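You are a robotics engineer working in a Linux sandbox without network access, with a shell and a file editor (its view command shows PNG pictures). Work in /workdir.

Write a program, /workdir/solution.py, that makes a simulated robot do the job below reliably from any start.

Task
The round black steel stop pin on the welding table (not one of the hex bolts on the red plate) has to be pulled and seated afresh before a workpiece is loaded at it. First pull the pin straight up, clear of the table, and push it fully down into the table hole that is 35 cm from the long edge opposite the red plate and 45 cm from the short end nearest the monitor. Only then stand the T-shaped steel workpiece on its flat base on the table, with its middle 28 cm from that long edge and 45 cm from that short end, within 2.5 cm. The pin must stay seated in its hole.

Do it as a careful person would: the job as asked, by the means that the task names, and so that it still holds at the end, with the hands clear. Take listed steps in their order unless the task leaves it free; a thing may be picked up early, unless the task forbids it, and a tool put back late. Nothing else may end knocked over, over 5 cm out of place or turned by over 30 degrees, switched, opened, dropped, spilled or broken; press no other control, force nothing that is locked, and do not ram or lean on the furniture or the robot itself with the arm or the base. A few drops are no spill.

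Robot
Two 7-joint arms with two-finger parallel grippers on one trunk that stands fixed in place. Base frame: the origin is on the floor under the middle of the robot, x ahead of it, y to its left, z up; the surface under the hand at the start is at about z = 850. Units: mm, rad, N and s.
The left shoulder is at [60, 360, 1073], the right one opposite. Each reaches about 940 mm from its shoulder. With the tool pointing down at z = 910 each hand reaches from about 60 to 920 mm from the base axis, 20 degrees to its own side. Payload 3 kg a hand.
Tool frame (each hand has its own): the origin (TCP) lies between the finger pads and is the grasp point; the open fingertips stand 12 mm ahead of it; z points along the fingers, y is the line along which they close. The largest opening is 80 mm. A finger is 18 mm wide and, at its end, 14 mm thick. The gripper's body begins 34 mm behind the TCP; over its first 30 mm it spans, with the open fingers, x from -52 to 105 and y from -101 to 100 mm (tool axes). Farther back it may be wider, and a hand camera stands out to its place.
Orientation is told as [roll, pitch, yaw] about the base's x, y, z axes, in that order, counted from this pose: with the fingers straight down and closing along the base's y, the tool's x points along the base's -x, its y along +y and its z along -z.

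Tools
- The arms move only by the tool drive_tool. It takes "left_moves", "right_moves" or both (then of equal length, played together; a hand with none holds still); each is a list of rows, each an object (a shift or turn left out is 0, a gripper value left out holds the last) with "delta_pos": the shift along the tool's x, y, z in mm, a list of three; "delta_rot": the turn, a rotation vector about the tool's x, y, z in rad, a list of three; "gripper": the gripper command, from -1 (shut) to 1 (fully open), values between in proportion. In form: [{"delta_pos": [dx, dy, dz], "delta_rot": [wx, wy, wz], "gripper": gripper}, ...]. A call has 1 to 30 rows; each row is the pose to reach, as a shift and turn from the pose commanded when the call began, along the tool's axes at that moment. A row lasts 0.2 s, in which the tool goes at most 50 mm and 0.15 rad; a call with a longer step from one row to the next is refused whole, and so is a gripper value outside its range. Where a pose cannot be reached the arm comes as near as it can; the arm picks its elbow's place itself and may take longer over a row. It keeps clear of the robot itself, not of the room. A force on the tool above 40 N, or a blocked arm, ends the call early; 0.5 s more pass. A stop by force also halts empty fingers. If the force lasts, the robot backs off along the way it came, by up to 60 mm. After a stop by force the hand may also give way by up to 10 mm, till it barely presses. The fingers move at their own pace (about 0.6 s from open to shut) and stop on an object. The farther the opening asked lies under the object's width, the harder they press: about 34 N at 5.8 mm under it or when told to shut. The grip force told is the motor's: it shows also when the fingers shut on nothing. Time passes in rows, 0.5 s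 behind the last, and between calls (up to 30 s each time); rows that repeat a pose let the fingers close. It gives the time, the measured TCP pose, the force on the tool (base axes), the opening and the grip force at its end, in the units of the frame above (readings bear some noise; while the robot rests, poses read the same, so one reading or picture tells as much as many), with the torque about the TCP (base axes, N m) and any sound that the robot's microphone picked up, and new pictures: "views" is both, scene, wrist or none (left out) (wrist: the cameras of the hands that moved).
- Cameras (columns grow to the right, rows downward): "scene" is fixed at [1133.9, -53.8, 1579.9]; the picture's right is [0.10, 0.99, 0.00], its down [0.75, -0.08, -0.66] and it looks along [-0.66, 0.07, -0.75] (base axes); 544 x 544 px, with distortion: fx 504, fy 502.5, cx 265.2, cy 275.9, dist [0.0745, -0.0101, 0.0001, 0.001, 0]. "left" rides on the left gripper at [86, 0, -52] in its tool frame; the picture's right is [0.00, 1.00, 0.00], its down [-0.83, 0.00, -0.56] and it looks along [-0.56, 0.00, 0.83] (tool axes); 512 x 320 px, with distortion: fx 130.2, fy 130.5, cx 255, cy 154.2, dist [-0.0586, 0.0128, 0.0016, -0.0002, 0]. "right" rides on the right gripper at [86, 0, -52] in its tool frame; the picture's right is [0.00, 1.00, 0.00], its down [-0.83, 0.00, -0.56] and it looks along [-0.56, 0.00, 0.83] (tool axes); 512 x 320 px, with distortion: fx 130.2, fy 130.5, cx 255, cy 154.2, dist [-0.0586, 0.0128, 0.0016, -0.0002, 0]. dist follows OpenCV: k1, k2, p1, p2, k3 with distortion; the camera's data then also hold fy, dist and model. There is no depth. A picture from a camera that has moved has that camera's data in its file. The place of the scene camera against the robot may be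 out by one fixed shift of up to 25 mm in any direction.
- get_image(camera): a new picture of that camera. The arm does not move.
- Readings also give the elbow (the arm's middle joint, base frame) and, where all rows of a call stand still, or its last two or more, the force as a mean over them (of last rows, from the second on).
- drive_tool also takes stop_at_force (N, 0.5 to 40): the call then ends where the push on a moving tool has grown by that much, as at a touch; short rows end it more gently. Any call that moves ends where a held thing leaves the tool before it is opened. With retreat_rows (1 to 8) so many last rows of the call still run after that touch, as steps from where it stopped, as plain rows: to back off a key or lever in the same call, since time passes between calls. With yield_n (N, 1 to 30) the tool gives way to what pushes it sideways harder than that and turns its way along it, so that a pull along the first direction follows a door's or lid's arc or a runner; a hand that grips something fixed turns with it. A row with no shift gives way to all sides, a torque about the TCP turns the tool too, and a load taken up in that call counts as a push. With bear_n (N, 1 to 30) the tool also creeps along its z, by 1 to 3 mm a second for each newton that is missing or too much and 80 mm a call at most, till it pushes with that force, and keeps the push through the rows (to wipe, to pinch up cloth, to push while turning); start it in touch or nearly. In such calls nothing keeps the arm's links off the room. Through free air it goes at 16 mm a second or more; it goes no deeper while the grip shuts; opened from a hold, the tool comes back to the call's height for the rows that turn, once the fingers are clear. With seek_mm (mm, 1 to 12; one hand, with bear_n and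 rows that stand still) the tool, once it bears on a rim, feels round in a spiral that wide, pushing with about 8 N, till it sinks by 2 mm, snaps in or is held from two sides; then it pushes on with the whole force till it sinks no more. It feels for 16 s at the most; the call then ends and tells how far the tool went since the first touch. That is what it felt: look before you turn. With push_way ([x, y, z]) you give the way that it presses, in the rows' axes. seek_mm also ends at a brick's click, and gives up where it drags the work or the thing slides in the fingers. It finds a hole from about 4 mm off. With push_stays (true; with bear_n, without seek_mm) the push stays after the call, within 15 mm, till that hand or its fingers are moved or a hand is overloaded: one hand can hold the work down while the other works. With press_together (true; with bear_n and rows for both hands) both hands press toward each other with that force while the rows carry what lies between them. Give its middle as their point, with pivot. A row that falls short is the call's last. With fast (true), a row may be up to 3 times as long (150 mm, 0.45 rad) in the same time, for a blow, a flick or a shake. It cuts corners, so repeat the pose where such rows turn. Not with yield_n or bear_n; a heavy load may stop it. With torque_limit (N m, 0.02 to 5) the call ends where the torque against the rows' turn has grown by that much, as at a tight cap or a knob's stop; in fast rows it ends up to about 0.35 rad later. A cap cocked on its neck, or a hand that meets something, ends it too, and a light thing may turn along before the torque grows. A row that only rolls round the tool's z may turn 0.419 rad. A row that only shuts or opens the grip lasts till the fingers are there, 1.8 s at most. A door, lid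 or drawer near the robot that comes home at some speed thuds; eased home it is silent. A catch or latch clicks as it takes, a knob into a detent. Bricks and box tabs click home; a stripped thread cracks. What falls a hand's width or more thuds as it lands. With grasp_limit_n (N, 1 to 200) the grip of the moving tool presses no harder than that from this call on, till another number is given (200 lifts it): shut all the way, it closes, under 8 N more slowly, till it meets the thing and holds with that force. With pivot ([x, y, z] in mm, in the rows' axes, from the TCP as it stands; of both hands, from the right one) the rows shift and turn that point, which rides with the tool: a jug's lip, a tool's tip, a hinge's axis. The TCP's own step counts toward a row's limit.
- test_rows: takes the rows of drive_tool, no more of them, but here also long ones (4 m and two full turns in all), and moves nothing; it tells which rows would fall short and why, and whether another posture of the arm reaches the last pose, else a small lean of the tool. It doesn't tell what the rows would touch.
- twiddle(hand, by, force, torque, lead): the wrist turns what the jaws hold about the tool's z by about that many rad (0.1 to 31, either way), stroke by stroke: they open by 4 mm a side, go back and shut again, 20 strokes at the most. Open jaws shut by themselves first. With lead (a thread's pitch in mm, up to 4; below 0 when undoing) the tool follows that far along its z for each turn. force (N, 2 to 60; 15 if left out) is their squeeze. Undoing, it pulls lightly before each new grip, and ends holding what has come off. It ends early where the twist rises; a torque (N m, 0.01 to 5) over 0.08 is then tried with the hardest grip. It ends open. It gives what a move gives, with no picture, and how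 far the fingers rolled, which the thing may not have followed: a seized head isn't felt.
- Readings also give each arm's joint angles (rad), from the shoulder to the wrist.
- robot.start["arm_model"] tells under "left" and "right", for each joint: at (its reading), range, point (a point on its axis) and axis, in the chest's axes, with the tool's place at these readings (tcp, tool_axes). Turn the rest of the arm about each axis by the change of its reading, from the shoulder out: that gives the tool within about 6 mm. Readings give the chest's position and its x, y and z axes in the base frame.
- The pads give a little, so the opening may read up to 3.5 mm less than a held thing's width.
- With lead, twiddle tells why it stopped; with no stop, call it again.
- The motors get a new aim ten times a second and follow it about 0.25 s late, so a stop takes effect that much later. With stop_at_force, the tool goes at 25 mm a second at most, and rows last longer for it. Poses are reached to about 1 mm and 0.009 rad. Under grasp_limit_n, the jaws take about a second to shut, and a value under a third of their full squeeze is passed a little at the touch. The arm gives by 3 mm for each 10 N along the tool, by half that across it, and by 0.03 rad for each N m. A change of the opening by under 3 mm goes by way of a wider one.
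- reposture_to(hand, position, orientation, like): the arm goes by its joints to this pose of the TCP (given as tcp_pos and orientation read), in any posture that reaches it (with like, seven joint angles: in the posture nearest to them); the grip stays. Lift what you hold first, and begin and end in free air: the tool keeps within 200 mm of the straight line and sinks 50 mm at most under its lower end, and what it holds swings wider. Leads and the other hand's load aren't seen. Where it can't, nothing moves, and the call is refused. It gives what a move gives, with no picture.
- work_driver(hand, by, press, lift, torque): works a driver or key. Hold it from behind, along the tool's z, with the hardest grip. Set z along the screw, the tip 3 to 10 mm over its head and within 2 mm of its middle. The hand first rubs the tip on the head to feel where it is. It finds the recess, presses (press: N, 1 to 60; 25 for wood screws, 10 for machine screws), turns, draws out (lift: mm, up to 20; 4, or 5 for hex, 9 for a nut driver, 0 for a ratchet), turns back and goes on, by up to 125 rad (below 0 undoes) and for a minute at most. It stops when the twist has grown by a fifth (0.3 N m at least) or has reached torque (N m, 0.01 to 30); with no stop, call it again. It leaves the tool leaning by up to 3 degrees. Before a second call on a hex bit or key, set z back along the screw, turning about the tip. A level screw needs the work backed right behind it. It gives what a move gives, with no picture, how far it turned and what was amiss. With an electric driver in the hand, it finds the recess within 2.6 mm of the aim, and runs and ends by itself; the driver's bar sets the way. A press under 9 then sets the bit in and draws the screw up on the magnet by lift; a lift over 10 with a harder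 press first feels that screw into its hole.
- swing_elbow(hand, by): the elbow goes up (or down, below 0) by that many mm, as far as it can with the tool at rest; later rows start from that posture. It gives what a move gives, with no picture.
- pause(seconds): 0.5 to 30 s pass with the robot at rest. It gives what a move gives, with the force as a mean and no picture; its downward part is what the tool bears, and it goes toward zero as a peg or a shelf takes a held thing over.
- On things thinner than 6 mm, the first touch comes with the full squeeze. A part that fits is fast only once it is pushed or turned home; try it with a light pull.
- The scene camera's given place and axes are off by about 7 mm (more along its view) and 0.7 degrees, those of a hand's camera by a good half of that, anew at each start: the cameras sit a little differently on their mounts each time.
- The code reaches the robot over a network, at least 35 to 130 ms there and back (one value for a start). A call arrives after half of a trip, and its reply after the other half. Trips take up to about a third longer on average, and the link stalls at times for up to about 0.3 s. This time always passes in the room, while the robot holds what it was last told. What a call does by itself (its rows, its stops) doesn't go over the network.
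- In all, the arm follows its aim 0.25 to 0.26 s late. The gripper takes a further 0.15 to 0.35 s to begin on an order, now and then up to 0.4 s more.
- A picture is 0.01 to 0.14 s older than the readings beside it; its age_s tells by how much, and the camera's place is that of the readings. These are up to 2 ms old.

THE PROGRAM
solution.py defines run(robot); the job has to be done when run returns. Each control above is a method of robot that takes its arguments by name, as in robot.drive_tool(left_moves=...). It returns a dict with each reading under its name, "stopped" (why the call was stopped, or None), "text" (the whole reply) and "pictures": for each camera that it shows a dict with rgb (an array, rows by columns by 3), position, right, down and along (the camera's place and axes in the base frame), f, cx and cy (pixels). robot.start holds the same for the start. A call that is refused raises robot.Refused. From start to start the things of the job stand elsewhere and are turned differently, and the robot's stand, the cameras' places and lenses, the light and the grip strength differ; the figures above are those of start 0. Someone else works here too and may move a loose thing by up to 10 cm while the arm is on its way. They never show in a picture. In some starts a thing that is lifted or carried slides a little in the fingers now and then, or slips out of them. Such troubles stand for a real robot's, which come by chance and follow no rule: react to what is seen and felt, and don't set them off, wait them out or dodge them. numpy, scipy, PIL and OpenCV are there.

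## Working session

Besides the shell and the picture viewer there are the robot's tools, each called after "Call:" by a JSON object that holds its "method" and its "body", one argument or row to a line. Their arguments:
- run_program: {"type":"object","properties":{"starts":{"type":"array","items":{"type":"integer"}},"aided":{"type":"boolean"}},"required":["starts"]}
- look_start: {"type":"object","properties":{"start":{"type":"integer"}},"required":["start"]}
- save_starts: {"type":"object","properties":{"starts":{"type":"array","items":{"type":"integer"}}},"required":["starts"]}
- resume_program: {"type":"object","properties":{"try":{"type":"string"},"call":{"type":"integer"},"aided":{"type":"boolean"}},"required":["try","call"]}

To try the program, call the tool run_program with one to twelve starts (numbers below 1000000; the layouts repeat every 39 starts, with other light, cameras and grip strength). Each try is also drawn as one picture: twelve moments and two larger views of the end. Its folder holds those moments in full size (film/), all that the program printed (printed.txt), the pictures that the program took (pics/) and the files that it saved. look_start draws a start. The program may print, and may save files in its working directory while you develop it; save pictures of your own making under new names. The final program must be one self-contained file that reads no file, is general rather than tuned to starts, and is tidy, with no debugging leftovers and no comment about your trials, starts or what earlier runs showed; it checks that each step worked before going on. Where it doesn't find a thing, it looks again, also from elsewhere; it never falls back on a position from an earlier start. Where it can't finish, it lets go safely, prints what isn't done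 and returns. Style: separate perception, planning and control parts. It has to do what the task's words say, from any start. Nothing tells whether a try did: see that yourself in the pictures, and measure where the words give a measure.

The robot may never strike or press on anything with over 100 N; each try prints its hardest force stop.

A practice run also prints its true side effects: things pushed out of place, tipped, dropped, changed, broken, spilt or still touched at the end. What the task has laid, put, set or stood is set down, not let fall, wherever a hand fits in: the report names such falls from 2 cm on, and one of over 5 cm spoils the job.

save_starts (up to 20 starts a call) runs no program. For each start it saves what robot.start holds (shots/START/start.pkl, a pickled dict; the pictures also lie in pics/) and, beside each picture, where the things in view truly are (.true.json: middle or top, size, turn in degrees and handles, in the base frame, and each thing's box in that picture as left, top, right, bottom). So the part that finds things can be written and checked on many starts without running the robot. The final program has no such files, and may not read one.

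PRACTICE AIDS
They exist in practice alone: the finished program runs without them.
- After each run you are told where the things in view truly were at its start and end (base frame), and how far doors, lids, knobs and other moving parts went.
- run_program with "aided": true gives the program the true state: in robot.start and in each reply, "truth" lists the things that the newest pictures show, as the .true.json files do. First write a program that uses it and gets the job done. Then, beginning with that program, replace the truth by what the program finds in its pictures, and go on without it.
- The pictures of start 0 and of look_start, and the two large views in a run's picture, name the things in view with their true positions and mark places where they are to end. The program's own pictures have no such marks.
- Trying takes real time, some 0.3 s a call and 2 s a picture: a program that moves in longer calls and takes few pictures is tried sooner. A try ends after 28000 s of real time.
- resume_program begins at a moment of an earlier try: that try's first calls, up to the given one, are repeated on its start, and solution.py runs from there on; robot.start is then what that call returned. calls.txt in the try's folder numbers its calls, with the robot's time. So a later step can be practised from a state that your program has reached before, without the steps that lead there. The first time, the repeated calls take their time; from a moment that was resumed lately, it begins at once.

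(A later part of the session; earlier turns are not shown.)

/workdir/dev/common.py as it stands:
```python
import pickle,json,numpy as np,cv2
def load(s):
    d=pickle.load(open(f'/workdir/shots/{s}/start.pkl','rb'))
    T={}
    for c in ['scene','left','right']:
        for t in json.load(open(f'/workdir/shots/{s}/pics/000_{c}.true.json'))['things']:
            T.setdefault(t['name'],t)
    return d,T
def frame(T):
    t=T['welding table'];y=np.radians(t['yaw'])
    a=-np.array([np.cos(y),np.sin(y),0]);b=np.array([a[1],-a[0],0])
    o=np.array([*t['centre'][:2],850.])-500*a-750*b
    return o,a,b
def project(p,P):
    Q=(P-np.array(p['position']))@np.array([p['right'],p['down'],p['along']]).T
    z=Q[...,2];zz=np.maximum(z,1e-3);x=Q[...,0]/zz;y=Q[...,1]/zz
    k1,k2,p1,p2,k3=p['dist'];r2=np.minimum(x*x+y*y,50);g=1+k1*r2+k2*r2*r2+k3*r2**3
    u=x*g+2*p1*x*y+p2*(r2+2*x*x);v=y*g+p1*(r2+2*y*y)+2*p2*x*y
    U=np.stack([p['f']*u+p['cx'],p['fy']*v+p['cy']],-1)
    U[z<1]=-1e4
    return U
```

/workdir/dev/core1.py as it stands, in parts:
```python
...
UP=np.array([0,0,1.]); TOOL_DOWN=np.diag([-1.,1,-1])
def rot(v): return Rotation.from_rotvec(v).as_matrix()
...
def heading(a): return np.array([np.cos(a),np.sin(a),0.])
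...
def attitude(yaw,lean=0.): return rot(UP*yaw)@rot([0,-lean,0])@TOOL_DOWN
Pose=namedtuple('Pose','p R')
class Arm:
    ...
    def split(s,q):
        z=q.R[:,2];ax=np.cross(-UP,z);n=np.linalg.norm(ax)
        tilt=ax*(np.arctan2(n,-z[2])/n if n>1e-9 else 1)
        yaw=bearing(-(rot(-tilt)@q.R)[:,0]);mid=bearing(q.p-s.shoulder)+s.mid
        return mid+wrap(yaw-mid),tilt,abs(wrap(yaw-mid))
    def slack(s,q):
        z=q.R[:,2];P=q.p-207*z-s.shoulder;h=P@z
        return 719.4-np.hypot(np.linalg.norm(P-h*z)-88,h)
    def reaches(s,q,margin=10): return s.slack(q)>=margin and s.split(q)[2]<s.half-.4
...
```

View /workdir/pics/s.png

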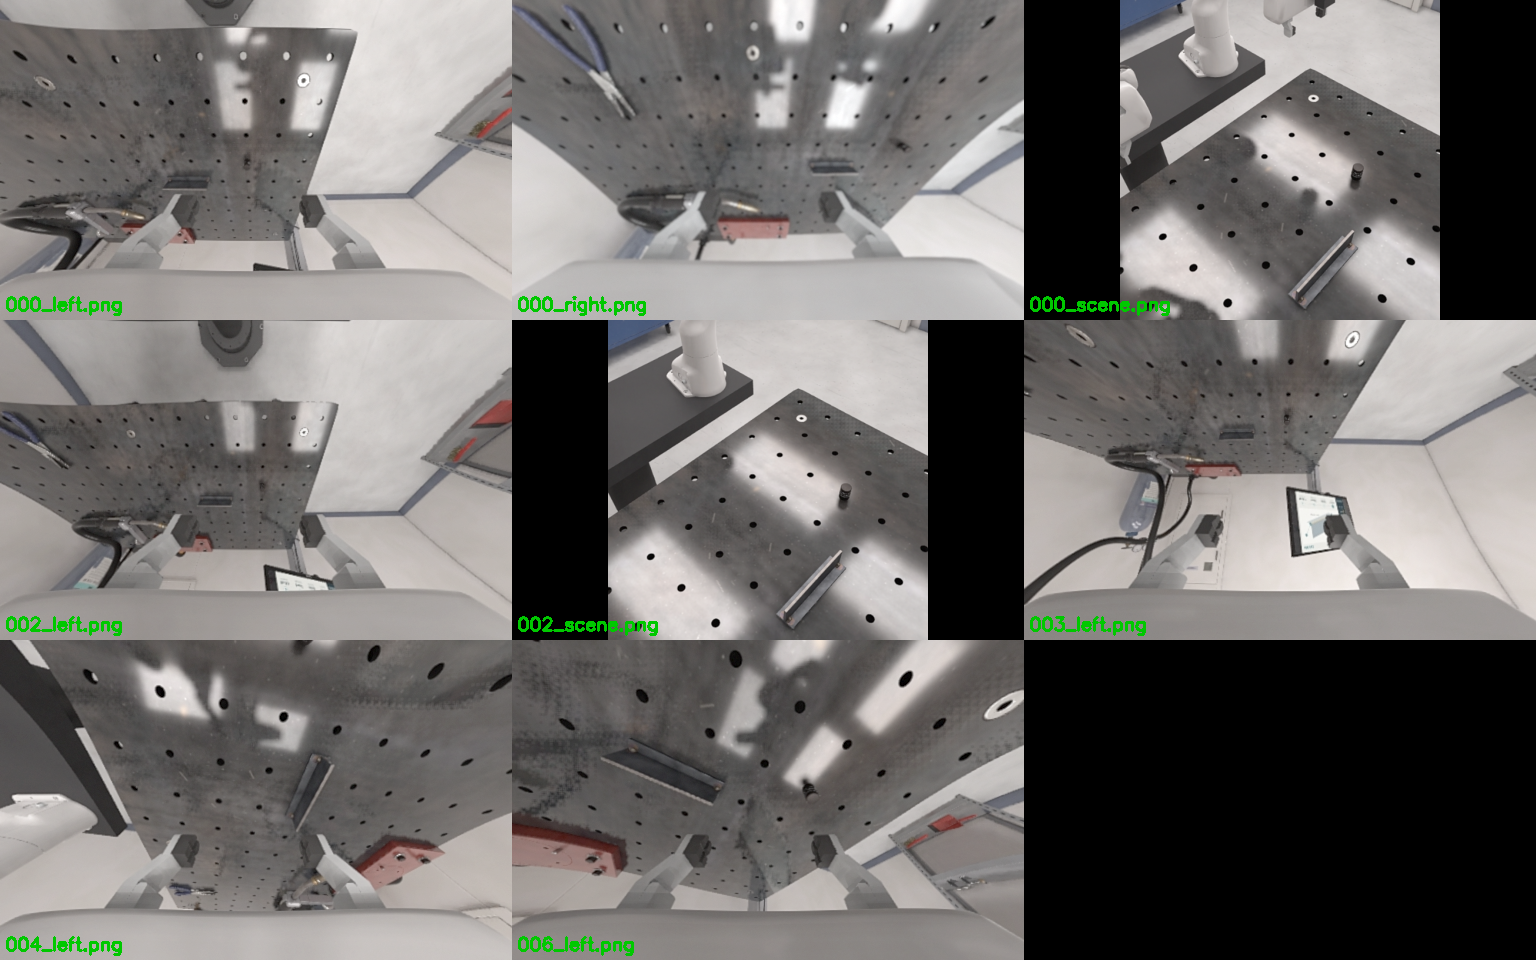

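```bash
cd /workdir/dev && cat > reach2.py <<'E'
from common import *
import sys
exec(open('core1.py').read().split("LOG=open")[0])
class R: pass
for s in range(39):
    d,T=load(s);r=R();r.start=d
    arms=[Arm(r,h,None) for h in('left','right')]
    t=T['tacked steel tee'];c=np.array([*t['centre'][:2],850.]);y=np.radians(t['yaw'])+np.pi/2
    o,a,b=frame(T);w=heading(y);n=np.cross(UP,w)
    out=[]
    for offs in ([0],[-25,0,25],[-65,0,65]):
        best=None
        for rho in range(0,50,1):
          for arm in arms:
            for sg in(1,-1):
              for phi in range(-25,26,5):
                for off in offs:
                  for flip in (0,np.pi):
                    Rr=rot(w*sg*np.radians(rho))@rot(n*np.radians(phi))@attitude(y+flip)
                    q=Pose(c+36*UP+off*w,Rr)
                    if arm.slack(q)>4 and arm.reaches(q,4): best=(rho,arm.side[0],phi,off);break
                  if best:break
                if best:break
              if best:break
            if best:break
          if best:break
        out.append(best)
    print(s,c[:2],'uv',int((c-o)@a),int((c-o)@b),'yaw',t['yaw'],out)
E
time python reach2.py
```

```text
0 [ 696. -260.] uv 296 760 yaw 180.0 [(0, 'r', -25, 0), (0, 'r', -25, -25), (0, 'l', -25, -65)]
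1 [841. -31.] uv 440 481 yaw 180.0 [(6, 'r', 25, 0), (3, 'r', 25, 25), (0, 'r', 25, 65)]
2 [ 771. -112.] uv 370 662 yaw 180.0 [(0, 'r', -25, 0), (0, 'l', -25, -25), (0, 'l', -25, -65)]
3 [919.  48.] uv 519 501 yaw 180.0 [(40, 'l', -25, 0), (34, 'l', -25, -25), (28, 'l', -25, -65)]
4 [ 707. -188.] uv 306 688 yaw 180.0 [(0, 'l', -25, 0), (0, 'l', -25, -25), (0, 'l', -25, -65)]
5 [    7. -1061.] uv 611 443 yaw 90.0 [(0, 'r', -25, 0), (0, 'r', -25, -25), (0, 'r', -25, -65)]
6 [ 668. -315.] uv 268 765 yaw 180.0 [(0, 'r', -25, 0), (0, 'r', -25, -25), (0, 'r', -25, -65)]
7 [724. -45.] uv 323 545 yaw 180.0 [(0, 'l', -25, 0), (0, 'l', -25, -25), (0, 'l', -25, -65)]
8 [ 880. -108.] uv 479 607 yaw 180.0 [(12, 'r', 25, 0), (10, 'r', 25, 25), (8, 'r', 20, 65)]
9 [898. -32.] uv 497 581 yaw 180.0 [(29, 'r', 25, 0), (25, 'r', 25, 25), (20, 'r', 20, 65)]
10 [877. -49.] uv 477 549 yaw 180.0 [(17, 'r', 25, 0), (14, 'r', 25, 25), (10, 'r', 25, 65)]
11 [ 732. -120.] uv 331 620 yaw 180.0 [(0, 'l', -25, 0), (0, 'l', -25, -25), (0, 'l', -25, -65)]
12 [ 747. -125.] uv 296 625 yaw 180.0 [(0, 'l', -25, 0), (0, 'l', -25, -25), (0, 'l', -25, -65)]
13 [ 936. -131.] uv 536 630 yaw 180.0 [(35, 'r', 15, 0), (32, 'r', 10, 25), (28, 'r', 15, 65)]
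14 [863.  13.] uv 462 537 yaw 180.0 [(16, 'l', -25, 0), (13, 'l', -25, -25), (9, 'l', -25, -65)]
15 [880.  44.] uv 429 456 yaw 180.0 [(19, 'l', -25, 0), (16, 'l', -25, -25), (12, 'l', -25, -65)]
16 [929. -88.] uv 478 587 yaw 180.0 [(38, 'r', 15, 0), (33, 'r', 20, 25), (29, 'r', 10, 65)]
17 [ 729. -195.] uv 329 745 yaw 180.0 [(0, 'r', -25, 0), (0, 'r', -25, -25), (0, 'l', -25, -65)]
18 [ 713. -273.] uv 263 723 yaw 180.0 [(0, 'r', -25, 0), (0, 'r', -25, -25), (0, 'r', -25, -65)]
19 [790.  -8.] uv 390 458 yaw -180.0 [(0, 'l', -25, 0), (0, 'l', -25, -25), (0, 'l', -25, -65)]
20 [ 816. -207.] uv 416 707 yaw 180.0 [(0, 'r', -25, 0), (0, 'r', -25, -25), (0, 'r', -25, 0)]
21 [ 808. -175.] uv 407 625 yaw 180.0 [(0, 'r', -25, 0), (0, 'r', -25, 0), (0, 'r', -25, 0)]
22 [794. -13.] uv 393 563 yaw 180.0 [(0, 'l', -25, 0), (0, 'l', -25, -25), (0, 'l', -25, -65)]
23 [ 692. -242.] uv 292 742 yaw 180.0 [(0, 'r', -25, 0), (0, 'l', -25, -25), (0, 'l', -25, -65)]
24 [805. -95.] uv 404 595 yaw 180.0 [(0, 'r', -5, 0), (0, 'r', -15, 25), (0, 'r', -25, 65)]
25 [ 748. -173.] uv 347 623 yaw 180.0 [(0, 'r', -25, 0), (0, 'r', -25, -25), (0, 'l', -25, -65)]
26 [ 724. -258.] uv 324 758 yaw 180.0 [(0, 'r', -25, 0), (0, 'r', -25, -25), (0, 'r', -25, -65)]
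27 [848.  34.] uv 447 516 yaw 180.0 [(8, 'l', -25, 0), (5, 'l', -25, -25), (2, 'l', -25, -65)]
28 [ 741. -179.] uv 340 629 yaw 180.0 [(0, 'r', -25, 0), (0, 'r', -25, -25), (0, 'l', -25, -65)]
29 [939. -83.] uv 605 523 yaw -135.0 [None, (35, 'r', -25, -25), (25, 'r', -25, -65)]
30 [ 869. -239.] uv 468 638 yaw 180.0 [(2, 'r', 25, 0), (2, 'r', 15, 25), (2, 'r', 5, 65)]
31 [ 708. -169.] uv 308 719 yaw 180.0 [(0, 'l', -25, 0), (0, 'l', -25, -25), (0, 'l', -25, -65)]
32 [889. -70.] uv 488 619 yaw 180.0 [(19, 'r', 25, 0), (16, 'r', 25, 25), (13, 'r', 25, 65)]
33 [850. -12.] uv 400 512 yaw -180.0 [(11, 'r', 25, 0), (8, 'r', 25, 25), (4, 'r', 25, 65)]
34 [ 772. -206.] uv 372 756 yaw 180.0 [(0, 'r', -25, 0), (0, 'r', -25, -25), (0, 'r', -25, -65)]
35 [ 756. -159.] uv 355 659 yaw 180.0 [(0, 'r', -25, 0), (0, 'r', -25, -25), (0, 'l', -25, -65)]
36 [814. -96.] uv 413 596 yaw 180.0 [(0, 'r', 0, 0), (0, 'r', -10, 25), (0, 'r', -20, 65)]
37 [ 807. -223.] uv 407 773 yaw 180.0 [(0, 'r', -25, 0), (0, 'r', -25, -25), (0, 'r', -25, -65)]
38 [ 792. -115.] uv 391 565 yaw 180.0 [(0, 'r', -20, 0), (0, 'r', -25, 25), (0, 'l', -25, -65)]
real	0m16.072s
user	0m15.536s
sys	0m0.300s
```

```bash
cd /workdir && python - <<'E'
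import cv2,numpy as np
fs=['runs/005_start1/pics/013_scene.png','runs/005_start1/pics/031_scene.png','runs/005_start18/pics/013_scene.png','runs/005_start3/pics/013_scene.png']
import glob,os
ims=[cv2.imread(f) for f in fs if os.path.exists(f)]
a=np.hstack(ims[:3])
b=[cv2.resize(cv2.imread(f)[130:300,170:340],(408,408),interpolation=cv2.INTER_CUBIC) for f in ['runs/005_start1/pics/007_left.png','runs/005_start1/pics/010_left.png','runs/005_start1/pics/011_left.png','runs/005_start1/pics/013_left.png']]
b=np.hstack(b)
im=np.vstack([a,b]);cv2.imwrite('pics/s.png',(255*(im/255.)**.7).astype(np.uint8))
E
```

```text
(no output)
```

View /workdir/pics/s.png

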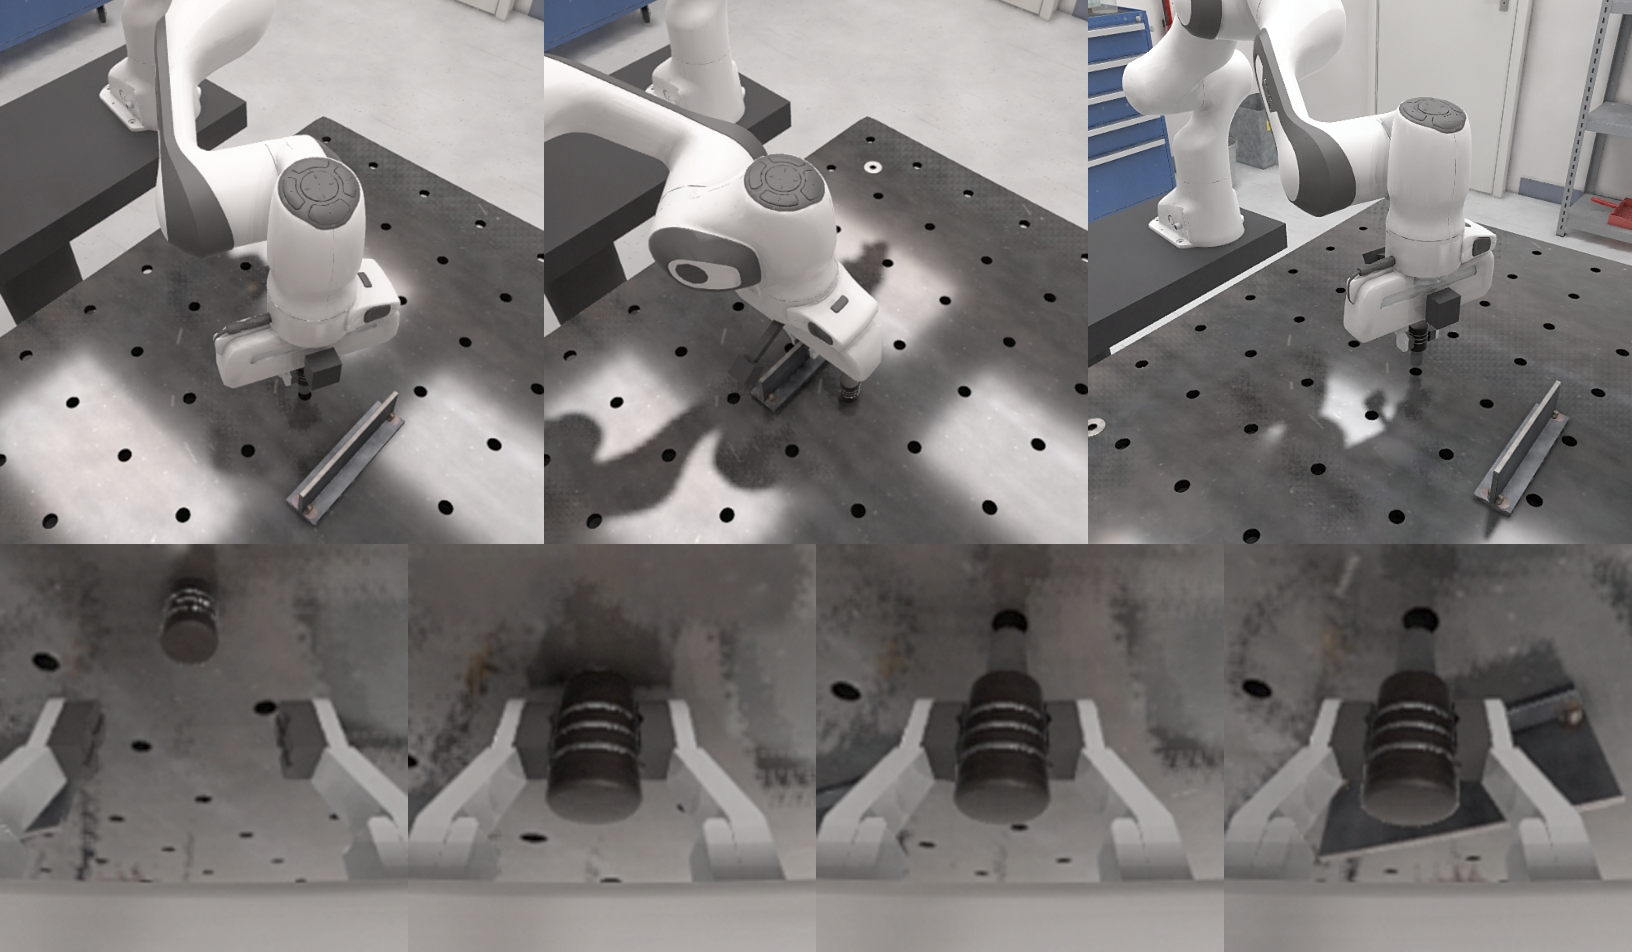

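```bash
cd /workdir && python - <<'E'
import sys;sys.path.insert(0,'dev')
from common import *
d,T=load(0);o,a,b=frame(T)
for k,t in T.items():
    c=np.array(t.get('centre',t.get('top')),float);print(k,{x:t[x] for x in t if x not in('name','box')},'uv',int((c-o)@a),int((c-o)@b))
print(d['pictures']['left'].keys(), d.keys())
E
grep -h -A3 "TEXT" runs/009_start18/dbg.txt | grep TEXT | cut -c1-260 | sort | uniq -c | sort -rn | head -5; cat runs/009_start18/res.txt | cut -c1-200
```

```text
steel stop pin {'centre': [750.0, 250.0, 855.0], 'size': [25.0, 25.0, 62.0], 'yaw': 180.0, 'tilt': 0, 'foot_top_z': [824.0, 886.0]} uv 349 250
fifth row seventh column table hole {'top': [750.0, 50.0, 824.0], 'size': [16.0, 16.0], 'yaw': 180.0} uv 349 450
tacked steel tee {'centre': [696.0, -260.0, 875.0], 'size': [40.0, 165.0, 50.0], 'yaw': 180.0, 'tilt': 0, 'foot_top_z': [850.0, 900.0]} uv 296 760
welding table {'centre': [900.0, -250.0, 425.0], 'size': [1000.0, 1500.0, 850.0], 'yaw': 180.0, 'tilt': 0, 'foot_top_z': [0.0, 850.0]} uv 500 749
dict_keys(['position', 'right', 'down', 'along', 'f', 'cx', 'cy', 'fy', 'dist', 'model', 'age_s', 'rgb']) dict_keys(['stopped', 'text', 'time_s', 'left_tcp_pos', 'left_orientation', 'left_wrist_force', 'left_ft_torque', 'left_gripper_width', 'left_finger_force', 'left_joint angles', 'left_elbow', 'right_tcp_pos', 'right_orientation', 'right_wrist_force', 'right_ft_torque', 'right_gripper_width', 'right_finger_force', 'right_joint angles', 'right_elbow', 'chest position', 'chest axes', 'pictures', 'arm_model'])
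      9    TEXT ['stops so far: 1, the hardest at 40 N'] [800.   0. 870.]
      4    TEXT [] [800.   0. 870.]
      1    TEXT [] [800.00934084  -1.37547225 888.51842734]
      1    TEXT [] [8.00198875e+02 1.25317615e-01 8.83712097e+02]
      1    TEXT [] [7.97877689e+02 5.28432347e-01 8.82464978e+02]
loop (15, 4, 5, 4) {} (0, 1) OK 1 | n 7 e -0.9 f -0.6 z -2.1 F -4.8 -0.8 4.3 -2.3 -2.2 -2.7 -3.5 -4.5 -6.7 | z 875.0 tilt 0
loop (15, 4, 5, 4) {} (1, -1) OK 1 | n 4 e -0.8 f 0.1 z -1.8 F -3.9 -0.2 3.6 -1.5 -1.7 -2.0 -3.5 -5.9 -7.4 | z 874.0 tilt 0
loop (15, 4, 5, 4) {} (-1, 2) OK 1 | n 5 e -0.9 f 0.1 z -1.7 F -3.0 -0.6 4.3 -1.7 -1.7 -2.2 -3.9 -4.8 -7.2 | z 874.0 tilt 0
loop (15, 4, 5, 4) {} (0, -2.5) FAIL -1 | n 8 e 0.9 f -1.5 z 1.6 F -4.4 0.8 5.7 1.3 0.7 0.5 0.3 -0.1 -0.2 | z 881.0 tilt 0
loop (15, 4, 5, 4) {} (1.5, 0) OK 1 | n 3 e -0.7 f -0.2 z -1.7 F -3.1 -0.3 4.4 -1.5 -1.6 -2.2 -3.6 -4.6 -6.0 | z 875.0 tilt 0
loop (15, 4, 5, 4) {} (0, 4) FAIL -1 | n 3 e -1.8 f 3.7 z 1.3 F -3.7 -0.5 4.5 1.1 0.7 0.4 0.4 0.1 0.1 | z 881.0 tilt 0
loop (15, 4, 5, 4) {} (0, -4) FAIL -1 | n 9 e 1.6 f -2.7 z 2.1 F -3.8 0.1 5.5 1.6 0.9 0.5 0.2 -0.0 -0.0 | z 881.0 tilt 0
loop (10, 3, 5, 3) {} (0, 1) OK 1 | n 6 e -0.6 f -0.1 z -1.3 F -2.2 -0.2 3.9 -1.7 -2.5 -3.4 -4.7 -6.0 -7.5 | z 874.0 tilt 1
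loop (10, 3, 5, 3) {} (1, -1) FAIL -1 | n 5 e -0.1 f -0.2 z 1.1 F -2.4 0.5 4.5 0.9 0.5 0.4 0.4 0.0 0.0 | z 881.0 tilt 0
loop (10, 3, 5, 3) {} (-1, 2) OK 1 | n 8 e 0.0 f 0.5 z 2.7 F -2.1 -0.1 3.8 2.3 1.2 -1.3 -2.7 -4.2 -5.8 | z 870.0 tilt 0
loop (10, 3, 5, 3) {} (0, -2.5) FAIL -1 | n 6 e -0.1 f -2.6 z 1.1 F -2.1 0.4 5.6 0.9 0.7 0.6 0.2 -0.2 0.0 | z 881.0 tilt 0
loop (10, 3, 5, 3) {} (1.5, 0) OK 1 | n 2 e -0.9 f -0.1 z -2.0 F -2.5 0.8 3.1 -2.6 -3.8 -5.9 -6.3 -8.7 -10.2 | z 871.0 tilt 0
loop (10, 3, 5, 3) {} (0, 4) FAIL -1 | n 2 e -1.5 f 3.3 z 0.8 F -2.4 -0.5 5.3 0.5 0.2 0.1 0.1 0.1 0.1 | z 881.0 tilt 0
loop (10, 3, 5, 3) {} (0, -4) FAIL -1 | n 8 e -2.3 f -0.4 z 8.6 F -4.0 0.6 10.5 8.3 8.2 8.6 8.7 8.9 8.9 | z 881.0 tilt 2
soft (15, 4, 7, 1) {} (0, 1) OK 1 | e -1.0 f 0.1 z -2.0 F -2.7 -0.4 4.7 -1.8 -2.4 -3.8 -4.7 -6.7 -7.8 | z 873.0 tilt 0
soft (15, 4, 7, 1) {} (1, -1) OK 1 | e -0.9 f 0.2 z -1.7 F -3.2 0.8 4.6 -1.6 -2.7 -4.0 -6.8 -7.6 -9.1 | z 872.0 tilt 0
soft (15, 4, 7, 1) {} (-1, 2) OK 1 | e -0.9 f 0.2 z -1.8 F -2.6 -0.5 4.8 -1.9 -2.6 -3.5 -5.8 -6.0 -7.8 | z 873.0 tilt 0
soft (15, 4, 7, 1) {} (0, -2.5) OK 1 | e -0.3 f 0.1 z -1.7 F -2.8 1.8 5.2 -1.6 -2.2 -3.4 -5.3 -6.1 -6.1 | z 874.0 tilt 0
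soft (15, 4, 7, 1) {} (1.5, 0) OK 1 | e -0.9 f 0.3 z -2.0 F -3.2 0.3 5.4 -2.1 -2.9 -4.3 -7.3 -7.5 -8.7 | z 872.0 tilt 0
soft (15, 4, 7, 1) {} (0, 4) FAIL -1 | e -2.0 f 3.4 z 1.4 F -2.7 -0.6 5.6 0.8 0.4 0.7 0.3 0.2 0.2 | z 881.0 tilt 0
soft (15, 4, 7, 1) {} (0, -4) FAIL -1 | e 5.1 f -3.4 z 1.9 F -1.4 0.4 5.6 1.2 0.9 0.6 0.1 -0.2 -0.2 | z 881.0 tilt 0
seek (4, 4) {} (0, 1) FAIL -2 | 5s : [-1.9, 0.0, -6.4] stops so far: 1, the hardest at 40 N stopped in ro | z 875.0 tilt 4
seek (4, 4) {} (1, -1) FAIL -2 | 6s : [-2.5, 0.6, -8.6] stops so far: 1, the hardest at 40 N stopped in ro | z 873.0 tilt 3
seek (4, 4) {} (-1, 2) OK 0 | 7s : [2.1, -0.3, -25.8] stops so far: 1, the hardest at 40 N stopped in r | z 855.0 tilt 1
seek (4, 4) {} (0, -2.5) OK 0 | 11s : [-2.9, 1.3, -20.6] stops so far: 1, the hardest at 40 N stopped in r | z 855.0 tilt 1
seek (4, 4) {} (1.5, 0) FAIL -2 | 6s : [-2.5, 0.2, -6.6] stops so far: 1, the hardest at 40 N stopped in ro | z 874.0 tilt 4
```

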